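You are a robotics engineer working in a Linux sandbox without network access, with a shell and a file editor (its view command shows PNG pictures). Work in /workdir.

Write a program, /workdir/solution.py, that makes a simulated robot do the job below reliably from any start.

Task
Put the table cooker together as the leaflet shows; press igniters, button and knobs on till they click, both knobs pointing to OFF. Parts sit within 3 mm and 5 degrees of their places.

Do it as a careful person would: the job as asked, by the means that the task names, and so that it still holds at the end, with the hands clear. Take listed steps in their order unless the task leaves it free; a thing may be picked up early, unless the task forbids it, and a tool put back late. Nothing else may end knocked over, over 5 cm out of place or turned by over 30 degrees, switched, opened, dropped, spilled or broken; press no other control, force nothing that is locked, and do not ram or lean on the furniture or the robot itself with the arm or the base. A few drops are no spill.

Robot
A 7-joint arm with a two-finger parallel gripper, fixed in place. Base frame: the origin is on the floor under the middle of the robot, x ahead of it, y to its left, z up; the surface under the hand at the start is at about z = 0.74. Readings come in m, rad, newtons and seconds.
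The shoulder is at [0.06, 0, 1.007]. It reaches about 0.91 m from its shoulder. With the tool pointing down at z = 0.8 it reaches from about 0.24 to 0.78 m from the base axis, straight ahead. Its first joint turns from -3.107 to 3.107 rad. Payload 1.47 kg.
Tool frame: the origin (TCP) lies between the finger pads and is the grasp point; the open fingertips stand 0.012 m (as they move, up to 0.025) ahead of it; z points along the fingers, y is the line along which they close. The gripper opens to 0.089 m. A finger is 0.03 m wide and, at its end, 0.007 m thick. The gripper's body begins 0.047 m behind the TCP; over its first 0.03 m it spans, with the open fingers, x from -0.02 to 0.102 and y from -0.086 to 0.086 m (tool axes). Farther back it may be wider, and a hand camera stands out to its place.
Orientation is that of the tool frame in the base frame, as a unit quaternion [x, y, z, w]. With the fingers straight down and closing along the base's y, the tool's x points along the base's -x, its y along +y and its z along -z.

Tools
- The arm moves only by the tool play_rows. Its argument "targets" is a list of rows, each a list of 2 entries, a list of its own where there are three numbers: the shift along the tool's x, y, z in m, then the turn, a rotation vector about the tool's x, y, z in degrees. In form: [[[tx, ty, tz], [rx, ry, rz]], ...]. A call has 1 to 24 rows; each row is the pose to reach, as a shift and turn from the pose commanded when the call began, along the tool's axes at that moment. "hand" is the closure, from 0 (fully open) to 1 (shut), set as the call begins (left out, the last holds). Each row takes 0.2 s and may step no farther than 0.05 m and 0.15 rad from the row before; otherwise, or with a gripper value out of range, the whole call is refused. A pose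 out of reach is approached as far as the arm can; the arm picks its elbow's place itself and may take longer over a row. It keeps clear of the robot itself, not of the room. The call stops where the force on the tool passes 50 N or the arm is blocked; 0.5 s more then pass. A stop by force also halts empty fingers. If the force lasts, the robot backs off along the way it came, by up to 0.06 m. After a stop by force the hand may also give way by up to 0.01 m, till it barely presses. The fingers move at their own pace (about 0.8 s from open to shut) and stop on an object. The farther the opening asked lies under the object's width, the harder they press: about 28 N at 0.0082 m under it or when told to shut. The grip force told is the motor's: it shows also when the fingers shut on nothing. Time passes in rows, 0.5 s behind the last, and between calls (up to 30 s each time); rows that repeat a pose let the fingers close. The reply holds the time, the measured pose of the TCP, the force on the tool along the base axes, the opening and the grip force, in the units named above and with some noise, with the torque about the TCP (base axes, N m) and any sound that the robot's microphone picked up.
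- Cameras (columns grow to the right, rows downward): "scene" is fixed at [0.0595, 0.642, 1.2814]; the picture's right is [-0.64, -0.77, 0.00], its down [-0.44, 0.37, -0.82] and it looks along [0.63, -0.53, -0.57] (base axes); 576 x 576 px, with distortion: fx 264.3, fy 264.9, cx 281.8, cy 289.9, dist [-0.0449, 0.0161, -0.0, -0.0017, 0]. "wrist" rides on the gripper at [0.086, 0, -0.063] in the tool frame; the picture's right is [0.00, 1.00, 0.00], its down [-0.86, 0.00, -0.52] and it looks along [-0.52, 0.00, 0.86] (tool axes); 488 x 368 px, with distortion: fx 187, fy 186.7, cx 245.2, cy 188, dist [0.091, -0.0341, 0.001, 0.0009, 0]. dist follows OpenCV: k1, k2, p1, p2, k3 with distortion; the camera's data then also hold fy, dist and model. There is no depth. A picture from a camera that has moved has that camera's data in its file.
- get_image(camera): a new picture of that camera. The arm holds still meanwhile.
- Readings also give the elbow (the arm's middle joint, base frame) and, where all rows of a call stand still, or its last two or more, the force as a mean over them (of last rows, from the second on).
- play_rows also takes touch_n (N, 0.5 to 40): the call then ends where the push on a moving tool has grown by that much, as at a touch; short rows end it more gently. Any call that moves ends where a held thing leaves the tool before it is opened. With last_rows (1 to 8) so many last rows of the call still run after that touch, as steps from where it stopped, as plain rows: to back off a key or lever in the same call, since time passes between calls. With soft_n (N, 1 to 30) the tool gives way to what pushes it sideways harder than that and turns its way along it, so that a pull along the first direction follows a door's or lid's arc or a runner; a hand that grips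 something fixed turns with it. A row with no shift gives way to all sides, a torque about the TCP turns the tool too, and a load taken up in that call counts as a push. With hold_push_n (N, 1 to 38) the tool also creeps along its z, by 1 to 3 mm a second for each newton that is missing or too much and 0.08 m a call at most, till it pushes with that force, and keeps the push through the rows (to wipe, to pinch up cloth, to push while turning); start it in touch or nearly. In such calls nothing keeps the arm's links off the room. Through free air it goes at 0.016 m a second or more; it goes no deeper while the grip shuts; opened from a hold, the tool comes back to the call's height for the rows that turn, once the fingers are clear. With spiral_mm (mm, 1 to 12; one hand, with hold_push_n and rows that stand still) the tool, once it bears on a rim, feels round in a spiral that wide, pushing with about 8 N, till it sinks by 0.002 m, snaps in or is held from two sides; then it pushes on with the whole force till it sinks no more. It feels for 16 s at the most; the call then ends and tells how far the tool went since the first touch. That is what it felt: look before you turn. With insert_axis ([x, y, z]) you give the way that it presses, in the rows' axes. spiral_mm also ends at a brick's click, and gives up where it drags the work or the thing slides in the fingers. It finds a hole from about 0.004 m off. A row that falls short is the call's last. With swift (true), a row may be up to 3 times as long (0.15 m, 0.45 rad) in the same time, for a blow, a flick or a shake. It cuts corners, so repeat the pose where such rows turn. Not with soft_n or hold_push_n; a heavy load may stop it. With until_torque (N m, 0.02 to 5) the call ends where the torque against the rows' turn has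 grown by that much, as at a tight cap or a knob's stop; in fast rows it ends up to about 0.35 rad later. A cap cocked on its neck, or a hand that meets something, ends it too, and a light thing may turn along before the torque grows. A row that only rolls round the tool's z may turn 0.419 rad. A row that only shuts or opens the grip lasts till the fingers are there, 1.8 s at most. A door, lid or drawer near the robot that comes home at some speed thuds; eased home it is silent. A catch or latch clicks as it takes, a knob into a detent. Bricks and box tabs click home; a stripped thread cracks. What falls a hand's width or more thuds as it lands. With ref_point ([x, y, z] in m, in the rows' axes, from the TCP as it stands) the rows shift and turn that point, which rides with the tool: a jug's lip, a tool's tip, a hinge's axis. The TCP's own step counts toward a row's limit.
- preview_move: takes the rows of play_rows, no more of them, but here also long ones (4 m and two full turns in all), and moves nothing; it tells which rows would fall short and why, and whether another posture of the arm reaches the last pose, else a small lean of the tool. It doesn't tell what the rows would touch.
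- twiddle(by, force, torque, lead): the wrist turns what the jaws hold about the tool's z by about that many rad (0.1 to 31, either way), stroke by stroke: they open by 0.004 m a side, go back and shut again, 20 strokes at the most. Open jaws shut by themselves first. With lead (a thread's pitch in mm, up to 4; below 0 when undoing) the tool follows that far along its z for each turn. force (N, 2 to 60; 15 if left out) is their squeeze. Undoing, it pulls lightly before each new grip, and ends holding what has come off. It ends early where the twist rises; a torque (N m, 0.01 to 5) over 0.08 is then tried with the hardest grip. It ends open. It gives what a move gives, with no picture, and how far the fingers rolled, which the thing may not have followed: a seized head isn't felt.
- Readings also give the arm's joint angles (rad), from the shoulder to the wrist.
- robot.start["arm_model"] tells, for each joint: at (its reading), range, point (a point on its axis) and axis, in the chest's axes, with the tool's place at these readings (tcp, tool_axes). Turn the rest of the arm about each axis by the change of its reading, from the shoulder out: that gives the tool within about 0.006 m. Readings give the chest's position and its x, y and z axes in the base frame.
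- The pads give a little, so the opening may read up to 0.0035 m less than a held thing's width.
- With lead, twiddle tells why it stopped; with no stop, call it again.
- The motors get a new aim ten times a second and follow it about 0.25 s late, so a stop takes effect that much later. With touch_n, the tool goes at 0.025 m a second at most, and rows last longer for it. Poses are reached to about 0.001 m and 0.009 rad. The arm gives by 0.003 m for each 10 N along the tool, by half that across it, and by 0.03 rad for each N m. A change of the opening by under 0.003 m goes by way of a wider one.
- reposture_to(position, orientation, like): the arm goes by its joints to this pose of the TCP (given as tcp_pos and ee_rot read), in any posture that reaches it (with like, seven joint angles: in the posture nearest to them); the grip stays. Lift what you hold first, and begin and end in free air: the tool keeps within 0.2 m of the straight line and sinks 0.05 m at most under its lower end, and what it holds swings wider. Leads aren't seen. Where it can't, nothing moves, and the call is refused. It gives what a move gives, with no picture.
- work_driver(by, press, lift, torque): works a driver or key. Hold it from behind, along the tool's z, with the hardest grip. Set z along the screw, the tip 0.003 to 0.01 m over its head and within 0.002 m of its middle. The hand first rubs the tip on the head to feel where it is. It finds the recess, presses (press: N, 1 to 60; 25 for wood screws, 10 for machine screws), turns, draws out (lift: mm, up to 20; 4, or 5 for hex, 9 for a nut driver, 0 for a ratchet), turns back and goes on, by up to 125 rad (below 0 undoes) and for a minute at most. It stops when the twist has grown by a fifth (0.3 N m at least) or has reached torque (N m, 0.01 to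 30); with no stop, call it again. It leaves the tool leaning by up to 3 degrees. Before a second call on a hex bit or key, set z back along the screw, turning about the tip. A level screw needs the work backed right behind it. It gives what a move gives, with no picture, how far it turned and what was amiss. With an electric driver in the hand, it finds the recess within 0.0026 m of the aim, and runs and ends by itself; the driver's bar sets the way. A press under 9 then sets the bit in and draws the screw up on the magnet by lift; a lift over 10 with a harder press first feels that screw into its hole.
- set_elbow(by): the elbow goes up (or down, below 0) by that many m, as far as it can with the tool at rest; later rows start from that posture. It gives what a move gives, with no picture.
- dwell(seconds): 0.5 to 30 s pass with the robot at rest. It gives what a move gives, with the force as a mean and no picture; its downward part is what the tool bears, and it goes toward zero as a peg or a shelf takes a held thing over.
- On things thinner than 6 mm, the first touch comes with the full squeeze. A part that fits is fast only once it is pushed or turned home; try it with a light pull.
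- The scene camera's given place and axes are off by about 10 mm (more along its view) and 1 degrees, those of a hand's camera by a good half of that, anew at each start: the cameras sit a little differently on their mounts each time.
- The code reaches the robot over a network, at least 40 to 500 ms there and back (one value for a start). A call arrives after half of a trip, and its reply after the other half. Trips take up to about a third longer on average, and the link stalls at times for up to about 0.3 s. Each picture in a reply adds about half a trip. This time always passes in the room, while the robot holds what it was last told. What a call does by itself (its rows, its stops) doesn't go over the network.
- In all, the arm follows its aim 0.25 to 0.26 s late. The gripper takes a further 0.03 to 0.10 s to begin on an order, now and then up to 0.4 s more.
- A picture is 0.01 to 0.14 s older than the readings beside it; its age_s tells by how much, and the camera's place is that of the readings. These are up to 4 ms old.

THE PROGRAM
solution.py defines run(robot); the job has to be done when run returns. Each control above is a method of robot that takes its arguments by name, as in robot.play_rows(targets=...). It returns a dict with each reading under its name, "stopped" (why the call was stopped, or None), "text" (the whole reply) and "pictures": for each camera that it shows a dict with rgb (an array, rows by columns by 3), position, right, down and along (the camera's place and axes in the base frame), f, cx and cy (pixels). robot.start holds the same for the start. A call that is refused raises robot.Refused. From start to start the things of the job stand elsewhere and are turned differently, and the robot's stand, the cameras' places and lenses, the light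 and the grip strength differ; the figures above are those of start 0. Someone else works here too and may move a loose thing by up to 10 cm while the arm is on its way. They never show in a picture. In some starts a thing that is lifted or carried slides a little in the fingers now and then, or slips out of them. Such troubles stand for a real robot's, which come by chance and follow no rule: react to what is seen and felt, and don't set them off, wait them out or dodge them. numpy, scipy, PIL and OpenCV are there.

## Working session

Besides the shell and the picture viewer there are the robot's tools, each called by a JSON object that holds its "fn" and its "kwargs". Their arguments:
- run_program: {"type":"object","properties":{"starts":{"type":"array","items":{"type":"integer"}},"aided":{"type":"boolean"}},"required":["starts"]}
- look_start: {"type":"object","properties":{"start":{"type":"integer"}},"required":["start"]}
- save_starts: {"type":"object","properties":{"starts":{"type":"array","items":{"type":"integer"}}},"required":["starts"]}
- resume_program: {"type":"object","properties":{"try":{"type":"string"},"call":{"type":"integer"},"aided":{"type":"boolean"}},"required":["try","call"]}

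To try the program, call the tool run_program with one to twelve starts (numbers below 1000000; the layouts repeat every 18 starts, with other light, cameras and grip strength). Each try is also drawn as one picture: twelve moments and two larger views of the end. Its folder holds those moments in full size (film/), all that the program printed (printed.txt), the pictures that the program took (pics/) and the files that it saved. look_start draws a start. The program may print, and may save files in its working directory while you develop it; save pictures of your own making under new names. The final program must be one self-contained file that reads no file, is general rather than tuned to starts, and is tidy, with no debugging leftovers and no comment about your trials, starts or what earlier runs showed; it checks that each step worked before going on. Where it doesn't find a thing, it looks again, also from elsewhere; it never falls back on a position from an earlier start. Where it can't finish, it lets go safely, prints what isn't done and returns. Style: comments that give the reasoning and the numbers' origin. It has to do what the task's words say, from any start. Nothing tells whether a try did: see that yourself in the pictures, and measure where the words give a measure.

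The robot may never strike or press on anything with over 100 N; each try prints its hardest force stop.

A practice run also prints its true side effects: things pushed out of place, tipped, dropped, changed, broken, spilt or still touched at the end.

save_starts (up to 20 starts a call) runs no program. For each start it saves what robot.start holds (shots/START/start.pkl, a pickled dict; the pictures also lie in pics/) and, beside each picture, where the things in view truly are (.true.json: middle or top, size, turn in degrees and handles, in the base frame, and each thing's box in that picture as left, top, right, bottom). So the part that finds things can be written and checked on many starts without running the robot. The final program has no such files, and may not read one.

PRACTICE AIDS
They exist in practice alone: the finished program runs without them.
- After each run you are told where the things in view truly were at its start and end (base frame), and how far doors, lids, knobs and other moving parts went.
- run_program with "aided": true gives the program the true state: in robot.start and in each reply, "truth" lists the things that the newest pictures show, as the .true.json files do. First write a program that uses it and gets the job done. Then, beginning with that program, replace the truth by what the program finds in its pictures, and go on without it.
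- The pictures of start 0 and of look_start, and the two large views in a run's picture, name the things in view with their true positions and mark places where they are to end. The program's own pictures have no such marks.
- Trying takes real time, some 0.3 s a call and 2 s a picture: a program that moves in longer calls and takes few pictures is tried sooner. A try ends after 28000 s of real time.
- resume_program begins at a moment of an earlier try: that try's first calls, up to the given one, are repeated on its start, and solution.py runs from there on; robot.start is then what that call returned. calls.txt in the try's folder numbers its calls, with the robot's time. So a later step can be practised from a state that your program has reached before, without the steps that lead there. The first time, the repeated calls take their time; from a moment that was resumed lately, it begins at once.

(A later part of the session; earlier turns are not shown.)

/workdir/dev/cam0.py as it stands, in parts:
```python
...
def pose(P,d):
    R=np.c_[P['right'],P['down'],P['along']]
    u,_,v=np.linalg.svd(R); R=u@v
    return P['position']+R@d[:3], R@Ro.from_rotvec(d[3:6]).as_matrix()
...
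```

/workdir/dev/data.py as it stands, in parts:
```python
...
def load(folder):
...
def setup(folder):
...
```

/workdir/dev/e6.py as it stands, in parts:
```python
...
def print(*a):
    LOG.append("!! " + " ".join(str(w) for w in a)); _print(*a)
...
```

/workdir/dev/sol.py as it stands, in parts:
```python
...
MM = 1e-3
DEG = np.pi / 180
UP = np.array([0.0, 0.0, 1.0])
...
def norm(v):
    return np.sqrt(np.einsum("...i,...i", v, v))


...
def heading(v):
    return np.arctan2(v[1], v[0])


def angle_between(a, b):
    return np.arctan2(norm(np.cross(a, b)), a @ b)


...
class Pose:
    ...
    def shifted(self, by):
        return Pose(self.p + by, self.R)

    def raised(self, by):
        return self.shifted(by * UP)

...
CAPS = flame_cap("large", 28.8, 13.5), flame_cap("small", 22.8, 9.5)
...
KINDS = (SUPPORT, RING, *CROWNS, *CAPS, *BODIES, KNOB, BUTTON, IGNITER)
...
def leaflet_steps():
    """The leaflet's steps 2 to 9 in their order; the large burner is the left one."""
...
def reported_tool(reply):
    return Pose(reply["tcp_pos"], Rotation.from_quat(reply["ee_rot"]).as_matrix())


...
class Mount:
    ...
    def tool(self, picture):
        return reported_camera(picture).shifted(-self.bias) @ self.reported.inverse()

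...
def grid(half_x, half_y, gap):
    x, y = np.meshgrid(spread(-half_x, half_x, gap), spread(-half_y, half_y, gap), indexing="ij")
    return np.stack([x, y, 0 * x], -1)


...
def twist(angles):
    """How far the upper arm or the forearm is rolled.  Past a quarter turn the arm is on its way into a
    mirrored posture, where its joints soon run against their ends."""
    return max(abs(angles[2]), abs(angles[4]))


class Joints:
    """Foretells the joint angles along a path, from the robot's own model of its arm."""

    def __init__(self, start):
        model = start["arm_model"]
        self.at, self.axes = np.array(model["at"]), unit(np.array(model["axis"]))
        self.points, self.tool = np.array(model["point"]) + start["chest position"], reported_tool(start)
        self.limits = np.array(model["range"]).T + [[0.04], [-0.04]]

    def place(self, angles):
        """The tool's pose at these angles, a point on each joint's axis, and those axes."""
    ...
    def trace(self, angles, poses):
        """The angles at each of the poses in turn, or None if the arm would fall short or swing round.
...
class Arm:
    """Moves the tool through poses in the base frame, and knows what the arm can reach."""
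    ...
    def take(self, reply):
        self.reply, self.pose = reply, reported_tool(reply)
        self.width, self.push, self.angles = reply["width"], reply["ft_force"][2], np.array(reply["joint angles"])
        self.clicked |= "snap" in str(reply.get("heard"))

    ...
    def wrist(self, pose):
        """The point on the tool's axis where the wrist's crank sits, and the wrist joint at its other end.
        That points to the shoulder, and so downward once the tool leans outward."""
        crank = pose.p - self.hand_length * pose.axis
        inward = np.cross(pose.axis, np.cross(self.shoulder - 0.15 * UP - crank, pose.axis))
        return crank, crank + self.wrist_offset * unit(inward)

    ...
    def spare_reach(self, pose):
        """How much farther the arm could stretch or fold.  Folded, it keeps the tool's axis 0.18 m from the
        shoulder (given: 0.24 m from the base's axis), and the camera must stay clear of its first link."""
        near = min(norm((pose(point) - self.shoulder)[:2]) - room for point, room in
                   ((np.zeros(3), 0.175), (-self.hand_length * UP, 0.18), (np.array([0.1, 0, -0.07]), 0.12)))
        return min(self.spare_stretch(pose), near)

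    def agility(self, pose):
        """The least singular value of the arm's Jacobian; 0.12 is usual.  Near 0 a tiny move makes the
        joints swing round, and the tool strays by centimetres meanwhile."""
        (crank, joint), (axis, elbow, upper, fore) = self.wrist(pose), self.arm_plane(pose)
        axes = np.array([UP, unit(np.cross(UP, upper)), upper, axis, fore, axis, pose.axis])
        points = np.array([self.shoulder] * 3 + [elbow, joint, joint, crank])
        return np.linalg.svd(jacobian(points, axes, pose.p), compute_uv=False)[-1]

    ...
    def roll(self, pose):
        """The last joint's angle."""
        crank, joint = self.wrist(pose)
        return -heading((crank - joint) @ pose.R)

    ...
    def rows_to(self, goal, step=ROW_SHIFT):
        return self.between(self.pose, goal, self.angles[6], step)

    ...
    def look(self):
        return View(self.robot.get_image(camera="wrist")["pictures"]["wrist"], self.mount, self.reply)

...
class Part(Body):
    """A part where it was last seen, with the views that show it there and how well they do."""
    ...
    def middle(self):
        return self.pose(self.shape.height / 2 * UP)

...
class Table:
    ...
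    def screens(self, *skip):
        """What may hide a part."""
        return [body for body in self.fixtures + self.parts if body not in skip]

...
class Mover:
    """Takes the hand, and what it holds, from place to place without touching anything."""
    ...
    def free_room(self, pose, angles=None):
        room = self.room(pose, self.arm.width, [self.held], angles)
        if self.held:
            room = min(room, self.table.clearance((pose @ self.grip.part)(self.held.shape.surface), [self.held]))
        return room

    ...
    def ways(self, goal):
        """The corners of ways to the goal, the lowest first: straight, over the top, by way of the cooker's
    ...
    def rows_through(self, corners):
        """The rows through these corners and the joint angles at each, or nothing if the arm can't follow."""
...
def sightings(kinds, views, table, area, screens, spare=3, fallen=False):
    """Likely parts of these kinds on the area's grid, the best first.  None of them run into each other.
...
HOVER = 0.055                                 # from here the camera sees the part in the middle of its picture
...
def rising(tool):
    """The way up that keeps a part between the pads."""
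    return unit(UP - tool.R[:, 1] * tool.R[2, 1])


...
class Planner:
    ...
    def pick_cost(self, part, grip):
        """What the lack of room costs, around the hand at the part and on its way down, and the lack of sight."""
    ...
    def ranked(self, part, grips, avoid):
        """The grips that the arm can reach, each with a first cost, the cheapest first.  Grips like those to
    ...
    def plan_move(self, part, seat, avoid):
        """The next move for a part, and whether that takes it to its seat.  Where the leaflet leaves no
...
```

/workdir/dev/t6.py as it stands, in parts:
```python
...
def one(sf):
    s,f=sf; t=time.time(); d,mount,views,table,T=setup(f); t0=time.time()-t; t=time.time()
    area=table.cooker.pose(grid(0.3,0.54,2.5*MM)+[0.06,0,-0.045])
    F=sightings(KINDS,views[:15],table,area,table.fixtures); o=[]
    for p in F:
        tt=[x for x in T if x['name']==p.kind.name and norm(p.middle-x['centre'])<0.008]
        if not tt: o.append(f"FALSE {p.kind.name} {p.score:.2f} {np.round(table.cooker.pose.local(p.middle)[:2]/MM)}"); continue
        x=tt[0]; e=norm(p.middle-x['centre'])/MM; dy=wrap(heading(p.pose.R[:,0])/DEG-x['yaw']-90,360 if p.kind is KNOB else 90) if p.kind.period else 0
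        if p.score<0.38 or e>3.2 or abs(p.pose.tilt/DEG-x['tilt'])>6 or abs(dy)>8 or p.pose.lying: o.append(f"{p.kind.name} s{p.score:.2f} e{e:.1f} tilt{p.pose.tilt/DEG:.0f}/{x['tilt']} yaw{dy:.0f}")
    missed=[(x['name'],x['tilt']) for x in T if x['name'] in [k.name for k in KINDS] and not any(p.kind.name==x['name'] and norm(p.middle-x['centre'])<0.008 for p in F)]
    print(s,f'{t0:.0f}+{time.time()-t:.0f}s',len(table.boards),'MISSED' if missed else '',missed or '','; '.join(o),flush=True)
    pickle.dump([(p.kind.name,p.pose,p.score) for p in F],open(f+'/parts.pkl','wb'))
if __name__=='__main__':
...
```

```bash
cd /workdir/runs; f(){ sed -e 's/np.float64//g' -e 's/ burner//; s/ flame//' -e 's/^\[\([0-9]*\) \(p[0-9]*\) t[0-9]*\]/\1 \2/' | cut -c1-125; }; grep -m1 -B10 -A5 '!!' 033_start164/log.txt | f; for s in 161 174; do echo == $s; grep -B2 -A2 'no clear way' 033_start$s/log.txt | f; done; for s in 162 191; do echo == $s; grep -B3 -A2 'closed to' 033_start$s/log.txt | f; done
cd ../dev; export OMP_NUM_THREADS=1 OPENBLAS_NUM_THREADS=1
cat > /tmp/d6.py <<'EOF'
from data import *
np.set_printoptions(precision=3,suppress=True)
d=pickle.load(open('/workdir/runs/033_start164/rec.pkl','rb'))
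for st in d['states'][-10:]:
    if st[1]!='get_image': print(st[0],st[1][:6],st[2],np.array(st[4]['tcp_pos']),round(angle_between(reported_tool(st[4]).axis,-UP)/DEG),np.array(st[4]['joint angles']))
EOF
PYTHONPATH=.:$PYTHONPATH timeout 570 python3 /tmp/d6.py
```

```text
210 p45 seated [ 0.2 -0.9  0. ] [ 0. -0. -0.] [0.65 0.65 0.65] 
210 p45 large cap direct R 0.6 tilt 0 lean 0 0 roll 0.0 -0.0 [0.469 0.219 0.814]
212 p46 hover [0.3 0.  0.1] 0 0.63 0.76 3
218 p46 grip 57.4 57.6 [ 0.2  0.2 -0.5] [-0.2, -0.7, 2.5]
222 p47 in hand [0.64 0.55] [-0.8  0.3  0.3] [-0.3 -2.9 -0. ] 1.3
222 p47 cooker [ 0.4 -0.5  0. ] 0.93
227 p47 over [0.7 0.  0.2] [ 0.4 -0.2 -0.1]
228 p47 touch 2.4 drop 2.0 False
232 p48 seated [-0.4 -1.2  0. ] [-0.8  1.9 -0. ] [0.49 0.65 0.6 ] 
232 p48 small cap direct R 0.29 tilt 0 lean 20 20 roll -1.3 -1.0 [0.47  0.049 0.814]
!! small cap: there is no clear way for the arm
232 p48 small cap direct R 0.29 tilt 0 lean 20 20 roll 1.8 0.1 [0.47  0.049 0.814]
!! small cap: there is no clear way for the arm
232 p48 small cap direct R 0.29 tilt 0 lean 20 20 roll -1.3 -1.0 [0.47  0.049 0.814]
!! small cap: there is no clear way for the arm
232 p48 small cap direct R 0.29 tilt 0 lean 20 20 roll 1.8 0.1 [0.47  0.049 0.814]
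== 161
242 p52 seated [-0.2 -0.   0. ] [ 0.  0. -0.] [0.69 0.7  0.7 ] 
242 p52 large cap direct R 0.31 tilt 22 lean 12 10 roll 0.6 -0.1 [ 0.384 -0.348  0.813]
!! large cap: there is no clear way for the arm
242 p52 large cap direct R 0.31 tilt 22 lean 11 20 roll 0.1 -0.1 [ 0.384 -0.348  0.813]
244 p53 hover [-0.2  0.1  0.1] 22 0.7 0.7 3
== 174
339 p61 untwist [-0.3 -0.6  0.5  2.4  0.2  1.3 -0.2]
340 p61 untwisted [ 0.3 -0.5  0.   2.4  0.   1.2 -0. ]
!! right gas knob: there is no clear way for the arm
342 p61 set down 0.0 0.0
351 p64 fallen [([0.49, -0.146, 0.758], 0, 78, (0.66))]
== 162
395 p74 right gas knob direct R 0.36 tilt 0 lean 0 0 roll -0.9 -2.9 [0.466 0.1   0.799]
397 p75 hover [-0.   1.3  0.1] 0 0.53 0.62 3
402 p75 grip 0.0 11.2 [-0.2 -0.2  0.3] [0.0, 0.6, -0.4]
!! right gas knob: the fingers closed to 0 mm instead of 11 mm
410 p78 right gas knob direct R 0.4 tilt 0 lean 10 10 roll 2.3 0.2 [0.466 0.1   0.799]
412 p79 hover [0.6 0.  0. ] 0 0.61 0.55 3
== 191
225 p52 small crown direct R 0.38 tilt 0 lean 0 0 roll 0.1 0.1 [0.52  0.149 0.807]
228 p53 hover [-0.4  0.1 -0. ] 0 0.7 0.69 3
233 p53 grip 0.0 44.0 [ 1.   0.5 -0.4] [0.6, 0.3, -0.3]
!! small crown: the fingers closed to 0 mm instead of 44 mm
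241 p56 small crown direct R 0.35 tilt 0 lean 0 0 roll 0.4 0.1 [0.52  0.149 0.807]
243 p57 hover [ 0.1  0.4 -0. ] 0 0.75 0.71 3
224 play_r 1 [0.47  0.219 0.851] 0 [ 0.412  0.143  0.079  2.229 -0.01   0.764 -0.031]
225 play_r 1 [0.469 0.22  0.851] 0 [ 0.412  0.141  0.08   2.232 -0.01   0.763 -0.03 ]
226 play_r 1 [0.469 0.22  0.851] 0 [ 0.412  0.141  0.08   2.232 -0.01   0.763 -0.03 ]
227 play_r 1 [0.47  0.219 0.851] 0 [ 0.41   0.143  0.079  2.229 -0.01   0.764 -0.031]
228 play_r 7 [0.47  0.219 0.843] 0 [ 0.41   0.157  0.079  2.239 -0.012  0.74  -0.03 ]
229 play_r 1 [0.469 0.219 0.842] 0 [ 0.41   0.157  0.079  2.239 -0.012  0.738 -0.031]
230 play_r 3 [0.469 0.219 0.857] 0 [ 0.408  0.127  0.08   2.229 -0.009  0.778 -0.033]
231 play_r 2 [0.469 0.219 0.897] 0 [ 0.407  0.059  0.084  2.185  0.     0.892 -0.037]
233 play_r 5 [0.47  0.219 0.991] 1 [ 0.4   -0.038  0.087  2.016  0.009  1.155 -0.045]
```

```bash
cd /workdir/dev; export OMP_NUM_THREADS=1 OPENBLAS_NUM_THREADS=1; grep "small flame cap direct" ../runs/033_start164/log.txt | cut -c17-90 | sort | uniq -c;  grep -h "small flame cap direct" ../runs/0*_start{146,128,74,56,2}/log.txt | cut -c17-90
cat > /tmp/s0.py <<'EOF'
from data import *
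np.set_printoptions(precision=3,suppress=True,linewidth=200)
def state(run,call,filled):
    d,mount,W,table,T=setup('/workdir/runs/'+run)
    class R: start=d['start']
    arm=Arm(R); arm.mount=mount
    mover=Mover(arm,table); pl=Planner(mover)
    area = table.cooker.pose(grid(0.31, 0.56, 2.5 * MM) + [0.06, 0, -0.045])
    c='/workdir/runs/'+run+'/parts.pkl'
    if not os.path.exists(c): pickle.dump([(KINDS.index(p.kind),p.pose,p.score) for p in sightings(KINDS,W[6:15]+W[:6],table,area,table.screens())],open(c,'wb'))
    table.parts=[Part(KINDS[k],p,(),s) for k,p,s in pickle.load(open(c,'rb'))]
    seats=leaflet_steps()
    for seat in seats[:filled]:
        part=max([p for p in table.parts if p.kind is seat.kind and not p.seat],key=lambda p:p.score)
        part.pose=table.cooker.pose@seat.pose; part.seat=seat; seat.part=part
    arm.take([st for st in d['states'] if st[0]<=call and st[1]!='get_image'][-1][4])
    return arm,table,mover,pl,seats
def why(mover,goal,most):
    arm=mover.arm
    start_room, least = mover.free_room(arm.pose, arm.angles), min(0, arm.spare_reach(arm.pose) - 2 * MM)
    for corners in mover.ways(goal):
        path, postures = mover.rows_through(corners)
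        if not path: print(len(corners),'no trace'); continue
        ends = (arm.pose, start_room), (goal, max(mover.free_room(goal, postures[-1]), 0))
        margins = 0.015 + 0.07 * np.maximum(np.abs(np.diff([arm.angles, *postures], axis=0)).max(1) - 0.25, 0)
        for end, room in ends: margins = np.minimum(margins, [room - MM + 0.3 * norm(pose.p - end.p) for pose in path])
        r=np.array([mover.free_room(p,a) for p,a in zip(path,postures)])-margins
        print(len(corners),round(corners[0].p[2],2),'twist',round(twist(postures[-1]),2),'spare',round(min(map(arm.spare_reach, path)),3),'room',r.min().round(3),r.argmin(),len(path))
EOF
cat > /tmp/d9.py <<'EOF'
exec(open('/tmp/s0.py').read())
arm,table,mover,pl,seats=state('033_start164',232,9)
print([(p.kind.name,p.middle,round(p.score,2)) for p in table.parts if norm(p.middle[:2]-[0.286,-0.023])<0.15])
part=[p for p in table.parts if p.kind is CAPS[1]][0]
plan,_=pl.plan_move(part,seats[9],[]); tool=part.pose@plan.grip.tool; goal=tool.shifted(HOVER*rising(tool))
print(tool.p,tool.axis,arm.roll(tool),arm.spare_reach(goal),arm.agility(goal),arm.joints.limits)
why(mover,goal,1.9)
rows=arm.rows_to(goal); q=arm.angles
for r in rows:
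    t=arm.joints.trace(q,[r]); print(r.p,t)
    if not t: break
    q=t[0]
EOF
PYTHONPATH=.:$PYTHONPATH timeout 570 python3 /tmp/d9.py | grep -v '^  '
```

```text
      6 mall flame cap direct R 0.29 tilt 0 lean 20 20 roll -1.3 -1.0 [0.47  0.049
      6 mall flame cap direct R 0.29 tilt 0 lean 20 20 roll 1.8 0.1 [0.47  0.049 0
mall flame cap direct R 0.29 tilt 0 lean 20 20 roll -1.3 -1.0 [0.47  0.049
mall flame cap direct R 0.49 tilt 0 lean 0 0 roll -0.1 0.1 [0.47  0.049 0.
mall flame cap direct R 0.29 tilt 0 lean 20 20 roll -1.3 -1.0 [0.47  0.049
mall flame cap direct R 0.28 tilt 0 lean 0 0 roll 0.1 0.1 [0.47  0.049 0.8
mall flame cap direct R 0.29 tilt 0 lean 20 20 roll -1.3 -1.0 [0.47  0.049
 small flame cap direct R 0.29 tilt 0 lean 20 20 roll -1.3 -1.0 [0.47  0.0
 small flame cap direct R 0.29 tilt 0 lean 20 20 roll 1.8 0.1 [0.47  0.049
 small flame cap direct R 0.29 tilt 0 lean 20 20 roll -1.3 -1.0 [0.47  0.0
 small flame cap direct R 0.44 tilt 27 lean 27 0 roll -0.5 0.1 [0.47  0.04
mall flame cap direct R 0.29 tilt 0 lean 20 roll -1.5 0.2
mall flame cap direct R 0.29 tilt 0 lean 20 roll 1.6 0.1
mall flame cap direct R 0.29 tilt 0 lean 30 roll -1.5 0.1
[('small flame cap', array([ 0.287, -0.024,  0.745]), np.float64(0.72)), ('gas knob', array([0.271, 0.084, 0.75 ]), np.float64(0.61))]
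[ 0.286 -0.024  0.77 ] [ 0.171  0.296 -0.94 ] -1.3034826360838396 0.02839894812337984 0.07742778574751197 [[-3.014 -1.985 -3.014 -0.012 -3.014 -1.618 -3.014]
 [ 3.014  2.019  3.014  3.119  3.014  3.067  3.014]]
3 no trace
4 no trace
3 no trace
4 no trace
3 no trace
4 no trace
3 no trace
4 no trace
3 no trace
4 no trace
3 no trace
4 no trace
3 no trace
4 no trace
[0.446 0.188 0.888] [array([ 0.383, -0.057,  0.067,  2.361,  0.018,  0.791, -0.156])]
[0.423 0.158 0.879] [array([ 0.364, -0.173,  0.036,  2.526,  0.049,  0.701, -0.294])]
[0.4   0.128 0.87 ] [array([ 0.353, -0.287, -0.015,  2.677,  0.081,  0.629, -0.447])]
[0.377 0.097 0.861] [array([ 0.343, -0.402, -0.089,  2.815,  0.101,  0.578, -0.611])]
[0.355 0.067 0.852] [array([ 0.317, -0.521, -0.186,  2.936,  0.096,  0.554, -0.783])]
[0.332 0.037 0.843] [array([ 0.255, -0.64 , -0.301,  3.035,  0.057,  0.565, -0.967])]
[0.309 0.006 0.834] [array([ 0.149, -0.744, -0.433,  3.105, -0.01 ,  0.613, -1.171])]
[ 0.286 -0.024  0.825] None
```

```bash
cd /workdir/dev; export OMP_NUM_THREADS=1 OPENBLAS_NUM_THREADS=1
cat > /tmp/d9.py <<'EOF'
exec(open('/tmp/s0.py').read())
arm,table,mover,pl,seats=state('033_start164',232,9)
part=[p for p in table.parts if p.kind is CAPS[1]][0]
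print([(b.pose.p,round(heading(b.pose.R[:,0])/DEG)) for b in table.boards])
q=arm.angles.copy()
for e in (3.0,3.119,3.159):
    q[3]=e; P=arm.joints.place(q)[1]; print(e,norm(P[5]-P[1]),norm(P[5]-P[0]))
for gs in (usual_grips,cramped_grips):
    n=0
    for c,g in pl.ranked(part,gs(part),[]):
        pc=pl.pick_cost(part,g)
        if pc<np.inf:
            t=part.pose@g.tool; n+=1
            print(gs.__name__,round(c,2),round(pc,2),'lean',round(angle_between(t.axis,-UP)/DEG),'roll',round(arm.roll(t),1),'fold',*[round(norm(arm.wrist(x)[1]-arm.shoulder),3) for x in (t,t.raised(HOVER))],'gap',round((g.ready-g.width)/2/MM,1))
            if n>9: break
EOF
PYTHONPATH=.:$PYTHONPATH timeout 570 python3 /tmp/d9.py | grep -v '^  '
```

```text
[(array([0.444, 0.45 , 0.74 ]), 0), (array([ 0.44 , -0.186,  0.74 ]), 0)]
3.0 0.1809921951873522 0.1809921951873522
3.119 0.14571500277371305 0.14571500277371305
3.159 0.13400545411528247 0.13400545411528247
usual_grips 0.75 0.06 lean 20 roll -1.3 fold 0.136 0.144 gap 5.5
usual_grips 0.78 0.06 lean 20 roll 1.8 fold 0.136 0.144 gap 5.5
usual_grips 0.87 0.21 lean 20 roll -1.3 fold 0.136 0.143 gap 5.5
usual_grips 0.89 0.21 lean 20 roll 1.8 fold 0.136 0.143 gap 5.5
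usual_grips 1.01 0.06 lean 30 roll -1.4 fold 0.143 0.147 gap 5.5
usual_grips 1.02 0.06 lean 30 roll 1.7 fold 0.143 0.147 gap 5.5
usual_grips 1.12 0.21 lean 30 roll -1.4 fold 0.143 0.146 gap 5.5
usual_grips 1.13 0.21 lean 30 roll 1.7 fold 0.143 0.146 gap 5.5
usual_grips 1.24 0.21 lean 40 roll -1.5 fold 0.16 0.158 gap 5.5
usual_grips 1.25 0.21 lean 40 roll -1.7 fold 0.196 0.197 gap 5.5
cramped_grips 0.06 0.19 lean 0 roll 1.5 fold 0.152 0.164 gap 3.0
cramped_grips 0.07 0.19 lean 0 roll -1.7 fold 0.152 0.164 gap 3.0
cramped_grips 0.11 0.28 lean 0 roll 0.7 fold 0.149 0.161 gap 3.0
cramped_grips 0.12 0.27 lean 0 roll -0.9 fold 0.155 0.167 gap 3.0
cramped_grips 0.12 1.31 lean 0 roll 1.0 fold 0.15 0.162 gap 3.0
cramped_grips 0.14 0.18 lean 0 roll 1.4 fold 0.153 0.165 gap 3.0
cramped_grips 0.14 0.19 lean 0 roll 1.5 fold 0.152 0.164 gap 3.0
cramped_grips 0.15 0.19 lean 0 roll -1.7 fold 0.152 0.164 gap 3.0
cramped_grips 0.15 0.18 lean 0 roll -1.7 fold 0.153 0.165 gap 3.0
cramped_grips 0.16 0.26 lean 0 roll 1.5 fold 0.152 0.164 gap 3.0
```

```bash
cd /workdir/dev; ls; wc -l src/*; cat /tmp/s0.py; cat /tmp/d9.py
```

```text
cam0.py
chain.py
clean.py
crop.py
d10_6.npy
d10_9.npy
data.py
drop.py
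e1.py
e2.py
e2lib.py
e3.py
e4.py
e5.py
e6.py
e7.py
e8.py
e9.py
ed.py
fit1.py
fit2.py
flip.py
held.py
k1.py
k10.py
k11.py
k12.py
k2.py
k3.py
k4.py
k5.py
k6.py
k7.py
k8.py
k9.py
lib0.py
mk.py
ov.py
ovl.py
probe.py
raw.py
rec.py
rec0.py
res.py
sheet.py
short.py
sol.py
src
src_bak3
src_bak4
src_bak5
src_bak6
src_bak7
src_bak8
src_bak9
st.py
st2.py
t1.py
t10.py
t11.py
t12.py
t13.py
t14.py
t15.py
t16.py
t17.py
t18.py
t19.py
t2.py
t3.py
t4.py
t5.py
t6.pkl
t6.py
t7.py
t8.py
t9.py
v1.py
v2.py
v3.py
w1.py
w2.py
w3.py
w4.py
w5.py
w6.py
w7.py
w8.py
w9.py
   283 src/a_geom.py
   194 src/b_models.py
   268 src/c_camera.py
   253 src/d_arm.py
   239 src/e_table.py
   126 src/f_cooker.py
   235 src/g_parts.py
   282 src/h_grips.py
   542 src/i_job.py
  2422 total
from data import *
np.set_printoptions(precision=3,suppress=True,linewidth=200)
def state(run,call,filled):
    d,mount,W,table,T=setup('/workdir/runs/'+run)
    class R: start=d['start']
    arm=Arm(R); arm.mount=mount
    mover=Mover(arm,table); pl=Planner(mover)
    area = table.cooker.pose(grid(0.31, 0.56, 2.5 * MM) + [0.06, 0, -0.045])
    c='/workdir/runs/'+run+'/parts.pkl'
    if not os.path.exists(c): pickle.dump([(KINDS.index(p.kind),p.pose,p.score) for p in sightings(KINDS,W[6:15]+W[:6],table,area,table.screens())],open(c,'wb'))
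    table.parts=[Part(KINDS[k],p,(),s) for k,p,s in pickle.load(open(c,'rb'))]
    seats=leaflet_steps()
    for seat in seats[:filled]:
        part=max([p for p in table.parts if p.kind is seat.kind and not p.seat],key=lambda p:p.score)
        part.pose=table.cooker.pose@seat.pose; part.seat=seat; seat.part=part
    arm.take([st for st in d['states'] if st[0]<=call and st[1]!='get_image'][-1][4])
    return arm,table,mover,pl,seats
def why(mover,goal,most):
    arm=mover.arm
    start_room, least = mover.free_room(arm.pose, arm.angles), min(0, arm.spare_reach(arm.pose) - 2 * MM)
    for corners in mover.ways(goal):
        path, postures = mover.rows_through(corners)
        if not path: print(len(corners),'no trace'); continue
        ends = (arm.pose, start_room), (goal, max(mover.free_room(goal, postures[-1]), 0))
        margins = 0.015 + 0.07 * np.maximum(np.abs(np.diff([arm.angles, *postures], axis=0)).max(1) - 0.25, 0)
        for end, room in ends: margins = np.minimum(margins, [room - MM + 0.3 * norm(pose.p - end.p) for pose in path])
        r=np.array([mover.free_room(p,a) for p,a in zip(path,postures)])-margins
        print(len(corners),round(corners[0].p[2],2),'twist',round(twist(postures[-1]),2),'spare',round(min(map(arm.spare_reach, path)),3),'room',r.min().round(3),r.argmin(),len(path))
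exec(open('/tmp/s0.py').read())
arm,table,mover,pl,seats=state('033_start164',232,9)
part=[p for p in table.parts if p.kind is CAPS[1]][0]
print([(b.pose.p,round(heading(b.pose.R[:,0])/DEG)) for b in table.boards])
q=arm.angles.copy()
for e in (3.0,3.119,3.159):
    q[3]=e; P=arm.joints.place(q)[1]; print(e,norm(P[5]-P[1]),norm(P[5]-P[0]))
for gs in (usual_grips,cramped_grips):
    n=0
    for c,g in pl.ranked(part,gs(part),[]):
        pc=pl.pick_cost(part,g)
        if pc<np.inf:
            t=part.pose@g.tool; n+=1
            print(gs.__name__,round(c,2),round(pc,2),'lean',round(angle_between(t.axis,-UP)/DEG),'roll',round(arm.roll(t),1),'fold',*[round(norm(arm.wrist(x)[1]-arm.shoulder),3) for x in (t,t.raised(HOVER))],'gap',round((g.ready-g.width)/2/MM,1))
            if n>9: break
```

```bash
cd /workdir/dev; cat src/e_*.py src/f_*.py
```

```text
# ------------------------------------------------------------------ the table

@lru_cache(maxsize=None)
def hand_points(millimetres):
    """Points on the hand at this opening: close together on the fingers, farther apart behind them."""
    shape = gripper_shape(millimetres * MM)
    return np.vstack([solid.surface((5 if solid.high[2] > -0.01 else 12) * MM) for solid in shape.solids])


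class Part(Body):
    """A part where it was last seen, with the views that show it there and how well they do."""

    def __init__(self, kind, pose, views=(), score=0.0):
        super().__init__(kind.shape, pose)
        self.kind, self.views, self.score, self.seat, self.inspected = kind, list(views), score, None, False

    @property
    def middle(self):
        return self.pose(self.shape.height / 2 * UP)

    def overlaps(self, other):
        """Two sightings that run well into each other can't both be true."""
        if other.shape.radius < self.shape.radius:
            return other.overlaps(self)
        if self.shape.radius > 0.04:
            return other.clearance(self.pose(self.kind.face)) < 0 or norm(other.pose.p - self.pose.p) < 0.08
        spine = self.pose(np.outer([0.1, 0.5, 0.9], self.shape.height * UP))
        return other.clearance(spine) < 0.7 * self.shape.radius or norm(other.pose.p - self.pose.p) < 0.015


class Table:
    """What is known to stand on the table."""

    def __init__(self):
        self.z, self.cooker, self.leaflet, self.boards, self.parts = TABLE_Z, None, None, [], []
        self.grey = None   # the bare table's colour in this light
        self.frame = None  # the cooker's pose when it was first seen

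    @property
    def fixtures(self):
        return [body for body in (self.cooker, self.leaflet) if body]

    def screens(self, *skip):
        """What may hide a part."""
        return [body for body in self.fixtures + self.parts if body not in skip]

    def clearance(self, points, skip=(), enough=0.03):
        """The least distance from the points to anything here, as far as it is under enough."""
        room = min(points[:, 2].min() - self.z, self.leaflet.clearance(points, enough) if self.leaflet else enough)
        low = points[points[:, 2] < self.z + 0.095 + enough]  # all else stays under the top of a fitted pan support
        if len(low):
            middle, size = (low.min(0) + low.max(0)) / 2, norm(np.ptp(low, axis=0)) / 2 + enough
            for body in [self.cooker, *self.boards, *self.parts]:
                if body not in skip and norm(body.pose.p - middle) < size + body.shape.radius + 0.02:
                    room = min(room, body.clearance(low, max(room, MM)))
        return room

    def rim_room(self, points):
        """How far the points keep within the table's sides and back, where walls may stand.  The table is
        1.33 m wide and reaches 0.6 m behind the cooker, which stands in the middle of its width."""
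        x, y, _ = self.frame.local(points).T
        return min(0.6 - x.max(), 0.665 - np.abs(y).max())

    def resting(self, points, foot):
        """Origins and axes of things with this foot that stand under the points: flat on the table or on
        a board, or tilted with one side on a board's edge."""
        z, axes = np.full(len(points), self.z), np.tile(UP, (len(points), 1))
        for board in self.boards:
            local = board.pose.local(points) * [1, 1, 0]
            outward = (local - np.clip(local, *board.shape.bounds)) @ board.pose.R.T
            gap = norm(outward)
            tilt = np.arctan2(BOARD_HEIGHT, gap + foot) * ((gap > 0) & (gap < foot))
            z += np.where(gap == 0, BOARD_HEIGHT, foot * np.sin(tilt))
            axes += unit(outward) * np.tan(tilt)[:, None]
        return np.column_stack([points[:, :2], z]), unit(axes)

    def heights(self, points, bodies):
        """The height of what lies under each point: the table, a board or one of these bodies."""
        return np.max([np.full(len(points), self.z)]
                      + [body.heights(points) for body in self.boards + bodies if body is not self.leaflet], 0)

    def likeness(self, shades, colour, light=LIGHT):
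        """How well these shades agree with a colour, from 0 to 1, in the light of this range that suits best.
        Nothing is too bright to be white."""
        off = shades - self.grey - colour[0]
        off[..., 0] -= np.clip(off[..., 0], light[0], np.inf if colour is WHITE else light[1])
        return np.exp(-0.5 * ((off / colour[1]) ** 2).sum(-1))

    def light(self, shades):
        """The range of the light in which these shades of the table or a board were seen."""
        off = shades[:, None] - self.grey - GROUNDS
        ground = off[norm(off[..., 1:]) < 0.12, 0]
        return np.clip(np.percentile(ground, (35, 65)), *LIGHT) if len(ground) > 4 else LIGHT


class Mover:
    """Takes the hand, and what it holds, from place to place without touching anything."""

    def __init__(self, arm, table):
        self.arm, self.table = arm, table
        self.held, self.grip = None, None  # the part in the hand, and how it is held

    def room(self, pose, width, skip=(), angles=None):
        """The least gap between the arm at this pose and the things on and around the table."""
        table, hand, links = self.table, pose(hand_points(round(width / MM))), self.arm.links(pose, angles)
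        return min(table.clearance(hand, skip), table.clearance(links, skip, 0.09) - 0.06,
                   table.rim_room(hand), table.rim_room(links) - 0.08,
                   *(norm(self.arm.wrist(pose)[0] - block) - 0.04 for block in self.arm.blocks))

    def free_room(self, pose, angles=None):
        room = self.room(pose, self.arm.width, [self.held], angles)
        if self.held:
            room = min(room, self.table.clearance((pose @ self.grip.part)(self.held.shape.surface), [self.held]))
        return room

    def reaches(self, pose, spare=0.012):
        arm = self.arm
        return (arm.spare_reach(pose) > spare and abs(arm.roll(pose)) < ROLL_LIMIT
                and arm.bend(pose) > BEND_LIMIT and arm.agility(pose) > STIFF)

    def lifted(self, pose, z):
        """The pose at a height of at least z, drawn in as far as the arm's reach then asks."""
        if pose.p[2] >= z:
            return pose
        pose = pose.raised(z - pose.p[2])
        return pose.shifted(1.2 * min(self.arm.spare_stretch(pose) - 5 * MM, 0) * level(self.arm.bearing(pose.p)))

    def ways(self, goal):
        """The corners of ways to the goal, the lowest first: straight, over the top, by way of the cooker's
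        middle, or by way of a place farther out, where the hand can lean over without the wrist flipping."""
        arm, start = self.arm, self.arm.pose
        for z in min(start.p[2], goal.p[2]) + np.array([0, 0.03, 0.06, 0.09, 0.13, 0.18, 0.25]):
            first, last = self.lifted(start, z), self.lifted(goal, z)
            yield first, last, goal
            direct = arm.between(first, last, arm.angles[6])
            middle = np.array([*self.table.cooker.pose.p[:2], max(z, self.table.z + 0.15)])
            yield first, Pose(middle, direct[len(direct) // 2].R), last, goal
            if max(angle_between(pose.axis, -UP) for pose in (start, goal)) > 25 * DEG:
                leaning = max((first, last), key=lambda pose: pose.axis[2])
                out = 0.12 * level(arm.bearing(leaning.p))
                yield first, Pose(leaning.p + out, first.R), Pose(leaning.p + out, last.R), last, goal

    def rows_through(self, corners):
        """The rows through these corners and the joint angles at each, or nothing if the arm can't follow."""
        arm = self.arm
        path, postures = [arm.pose], [arm.angles]
        for corner in corners:
            if apart(corner, path[-1]) > MM or corner is corners[-1]:
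                # The arm lags by a quarter of a second: a repeated row keeps it from cutting the corner.
                rows = arm.between(path[-1], corner, postures[-1][6]) + [corner] * (corner is not corners[-1])
                if not (traced := arm.joints.trace(postures[-1], rows)):
                    return [], []
                path, postures = path + rows, postures + traced
        return path[1:], postures[1:]

    def route(self, goal, most_twist):
        """The first of the ways that is clear; near its ends it may be as tight as these are."""
        arm = self.arm
        start_room, least = self.free_room(arm.pose, arm.angles), min(0, arm.spare_reach(arm.pose) - 2 * MM)
        for corners in self.ways(goal):
            path, postures = self.rows_through(corners)
            if not path or twist(postures[-1]) > most_twist or min(map(arm.spare_reach, path)) < least:
                continue
            ends = (arm.pose, start_room), (goal, max(self.free_room(goal, postures[-1]), 0))
            # Where a joint turns fast, the tool strays from its line.
            margins = 0.015 + 0.07 * np.maximum(np.abs(np.diff([arm.angles, *postures], axis=0)).max(1) - 0.25, 0)
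            for end, room in ends:
                margins = np.minimum(margins, [room - MM + 0.3 * norm(pose.p - end.p) for pose in path])
            if all(self.free_room(pose, angles) > margin for pose, angles, margin in zip(path, postures, margins)):
                return path
        raise NoWay("there is no clear way for the arm")

    def untwist(self):
        """Brings the arm back to a plain posture, which the robot does by a wide swing of its own choosing.
        So it is done 0.25 m or more over the table's near side, as far as the hand can get there.  Returns
        whether the robot found such a swing."""
        arm, bearing = self.arm, self.arm.bearing(self.table.cooker.pose.p)
        for shoulder, elbow in ((-0.5, 2.4), (-0.5, 2.0), (-0.2, 1.7)):
            plain = np.array([bearing, shoulder, 0, elbow, 0, np.pi - shoulder - elbow, 0])
            try:
                arm.follow(self.route(arm.joints.place(plain)[0], np.inf))
            except NoWay:
                arm.shift(self.lifted(arm.pose, self.table.z + 0.3).p - arm.pose.p, 0.02, touch_n=8)
            log("untwist", np.round(arm.angles, 1))
            with suppress(NoWay):
                arm.reposture(plain)
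                log("untwisted", np.round(arm.angles, 1))
                return True
        return False

    def travel(self, goal, **options):
        """The arm is untwisted if it finds no way otherwise, and with an empty hand already as a precaution.
        A way may twist it by 1.9 rad, or a little more than it is, unless there is no help for that."""
        arm = self.arm
        arm.raise_elbow()
        if not self.held and (abs(arm.angles[2]) > 1.1 or abs(arm.angles[4]) > 1.6):
            self.untwist()
        try:
            path = self.route(goal, max(1.9, twist(arm.angles) + 0.3))
        except NoWay:
            if twist(arm.angles) < 0.5:
                raise
            path = self.route(goal, 1.9 if self.untwist() else np.inf)
        arm.follow(path, **options)

    def viewpoints(self, target, distance, slant, side):
        """Poses from which the hand camera sees the target past the fingers, the best first.  The line of
        sight should slant so much from the vertical, with the camera turned by side from straight outward."""
        camera, bearing, options = self.arm.mount.camera.p, self.arm.bearing(target), []
        for swing, lean, inward in itertools.product(np.array([0, 30, -30, 60, -60, 90, -90, 120, -120]) * DEG,
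                                                     np.array([0, 15, 30, 45, 58]) * DEG,
                                                     np.array([5, 18, 31]) * DEG):
            # The picture spans from 13 degrees outside the tool's axis to the fingertips, 45 degrees inside.
            R = hand_down(bearing + swing, -lean * level(bearing + swing + np.pi / 2))
            pose = Pose(target - R @ (distance * np.array([-np.sin(inward), 0, np.cos(inward)]) + camera), R)
            cost = abs(abs(lean - inward) - slant) + 0.2 * lean + 0.3 * abs(inward - 25 * DEG)
            options.append((cost + (0.4 if side else 0.15) * abs(swing - side), pose))
        for _, pose in sorted(options, key=lambda option: option[0]):
            if self.reaches(pose) and self.free_room(pose) > 0.02 and self.in_sight(target, pose):
                yield pose

    def in_sight(self, target, pose):
        return not any(body.hides(target[None], pose(self.arm.mount.camera.p))[0] for body in self.table.fixtures)

    def look_at(self, target, distance, slant=0.0, side=0.0):
        """A picture of the target from about this distance, or None if the arm can't take one."""
        for farther in (0, 0.05, 0.1):
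            for pose in itertools.islice(self.viewpoints(target, distance + farther, slant, side), 3):
                with suppress(NoWay):
                    self.travel(pose)
                    return self.arm.look()
        return None

    def close_ups(self, target, distance):
        """Pictures of the target from both sides, which tell its height, and from above."""
        ways = np.array([(30, 60), (10, 0), (30, -60)]) * DEG
        return [view for view in (self.look_at(target, distance, *way) for way in ways) if view]


# ------------------------------------------------ finding the cooker and the leaflet

def mean_at(views, points, image, screens=()):
    """The mean of image(view), stretched from -1 to 1, over the views that show each point; 0 where none does."""
    total = count = 0
    for view in views:
        seen = view.sees(points, screens)
        total, count = total + seen * (2 * sample(image(view), view.project(points)) - 1), count + seen
    return total / np.maximum(count, 1)


def red_at(views, points):
    return mean_at(views, points, lambda view: view.redness)


PATCH_GAP = 6 * MM
FLAT = (0.01, 0.01, 1e-5, 1e-5, 1e-5, 0.05)  # the spreads of a pose that lies flat at a known height


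def spot_patch(values, shape, yaws, holes=lambda x, y: False):
    """For each yaw, how well the values on the ground grid fit (up to 1) a patch of the shape's size."""
    half = np.abs(shape.bounds[0][:2])
    for yaw in yaws:
        local = grid(0.24, 0.24, PATCH_GAP) @ spin(yaw)[:, :2]
        inside = (np.abs(local) < half).all(2) & ~np.array(holes(local[..., 0] / MM, local[..., 1] / MM))
        rest = (np.abs(local) < half + 0.025).all(2) & ~inside
        template = (inside / inside.sum() - rest / rest.sum()) / 2
        yield yaw, cv2.filter2D(values.astype(np.float32), -1, template, borderType=cv2.BORDER_CONSTANT)


def spot_cooker(views, z):
    """The cooker's rough pose, from the red of its top plate, and how well that fits (up to 1)."""
    ground, best = grid(0.9, 0.9, PATCH_GAP) + z * UP, (-1, None)
    for yaw, scores in spot_patch(red_at(views, ground), COOKER, np.arange(0, 360, 3) * DEG,
                                  lambda x, y: np.hypot(x - WELL_X, abs(y) - WELL_Y) < 47):
        scores[ground @ level(yaw) < 0] = -1  # its knobs face whoever is to work at it
        if scores.max() > best[0]:
            best = scores.max(), Pose(ground.reshape(-1, 3)[scores.argmax()], spin(yaw))
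    return best[::-1]


def cooker_in(view, rough):
    """The cooker's pose as one uncalibrated view shows it.  The camera's place is least sure along its
    view, so distances up to 30 mm either way are tried."""
    shifts, turns, toward = grid(0.03, 0.03, 1.5 * MM), turns_about(UP, 4.5, 1.5), unit(view.camera.p - rough.p)
    matches = [best_match(COOKER, rough.shifted(by * toward), [view], shifts, turns)
               for by in spread(-0.03, 0.03, 6 * MM)]
    fits = [fit_pose(COOKER, pose, [view], [0.01] * 3 + [0.03] * 3, (5, 3, 2, 1.5))
            for pose, _ in sorted(matches, key=lambda match: -match[1])[:3]]
    return max(fits, key=lambda fit: fit[1][0, 0])[0]


def calibrate(mount, views, rough):
    """Finds the hand camera's true place on the tool, together with the cooker's pose, from views of the
    cooker with the hand turned and leaned in several ways.  Returns that pose, or None if a view doesn't fit."""
    mount.match_readings(views)
    corners, outlines = COOKER.points[::20], []
    for view in views:
        view.update()
        outlines.append(view.project(cooker_in(view, rough)(corners)))

    def model(x, view):
        return rough.varied(np.array([*x[:3], 0, 0, x[3]])), view.tool @ mount.reported.varied(x[4:])

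    spreads = np.array([0.05, 0.05, 0.01, 0.1] + [0.01] * 3 + [0.02] * 3)

    def misfit(x):
        gaps = [(view.lens((model(x, view)[1].inverse() @ model(x, view)[0])(corners)) - pixels)[view.within(pixels)]
                for view, pixels in zip(views, outlines)]
        return np.concatenate([np.vstack(gaps).ravel(), x / spreads])

    first = least_squares(misfit, np.zeros(10), x_scale=spreads, loss="cauchy", f_scale=2).x
    x, shares = fit_edges(COOKER, views, lambda x, view: model(first + x, view), spreads, (3, 2, 1.5, 1, 1))
    if shares[:, 0].min() < 0.45:
        return None
    pose, mount.error, scatter = model(first + x, views[0])[0], (first + x)[4:], []
    for view in views:
        view.update()
        points, tangents, _ = seen_edges(COOKER, pose, view, ())
        offsets, good = find_edges(view, *image_normals(view, view.camera.inverse() @ pose, points, tangents), 2)
        scatter += list(np.abs(offsets[good]))
    mount.slack = np.clip(2 * np.percentile(scatter, 80), SLACK, 1.1)  # a blurred picture's edges scatter more
    return pose


def spot_leaflet(views, cooker):
    """The leaflet's rough pose behind the cooker, by its red drawings and the paper between them, or None."""
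    paper = [(s, h) for s in (100, 0, -100) for h in (174, 262)] + [(0, 130), (0, 218)]
    red, white = (np.array([(0, s + aside, h) for s, h in spots for aside in (-12, 12)]) @ LEAFLET_LEAN.T * MM
                  for spots in (DRAWINGS, paper))
    feet, best = cooker(grid(0.11, 0.16, 0.01).reshape(-1, 1, 3) + [0.24, 0, -COOKER_HEIGHT]), (0.25, None)
    for yaw in np.arange(-18, 19, 3) * DEG:
        R = spin(yaw) @ cooker.R
        scores = red_at(views, feet + red @ R.T).mean(1) - red_at(views, feet + white @ R.T).mean(1)
        if scores.max() > best[0]:
            best = scores.max(), Pose(feet[scores.argmax(), 0], R)
    return best[1]


def fit_leaflet(views, table):
    screens = [table.cooker]
    pose = best_match(LEAFLET, table.leaflet.pose, views, grid(0.03, 0.03, 2 * MM), turns_about(UP, 6, 1), screens)[0]
    table.leaflet.pose = fit_pose(LEAFLET, pose, views, FLAT, (3, 2, 1.5), screens)[0]


def table_grey(views, table):
    """The bare table's shades: the median of the least coloured third of what lies around the cooker."""
    ground = table.cooker.pose(grid(0.22, 0.5, 0.01) - COOKER_HEIGHT * UP)
    shades = np.vstack([sample(view.shades, view.project(ground))[view.sees(ground, table.fixtures) > 0]
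                        for view in views])
    return np.median(shades[np.argsort(norm(shades[:, 1:]))[:len(shades) // 3]], 0)


def find_boards(views, table):
    """The green and the yellow board, as far as they are there."""
    ground = table.cooker.pose(grid(0.42, 0.66, PATCH_GAP) + (BOARD_HEIGHT - COOKER_HEIGHT) * UP)
    for colour in BOARD_COLOURS:
        values = mean_at(views, ground, lambda view: table.likeness(view.shades, colour, (0, 0)).astype(np.float32),
                         table.fixtures)
        yaw, scores = max(spot_patch(values, BOARD, np.arange(0, 180, 2) * DEG), key=lambda s: s[1].max())
        if scores.max() > 0.2:
            pose = Pose(ground.reshape(-1, 3)[scores.argmax()] - BOARD_HEIGHT * UP, spin(yaw) @ table.cooker.pose.R)
            pose = best_match(BOARD, pose, views, grid(0.012, 0.012, MM), turns_about(UP, 2, 0.5), table.fixtures)[0]
            yield Body(BOARD, fit_pose(BOARD, pose, views, FLAT, (2, 1.5, 1), table.fixtures)[0])
```

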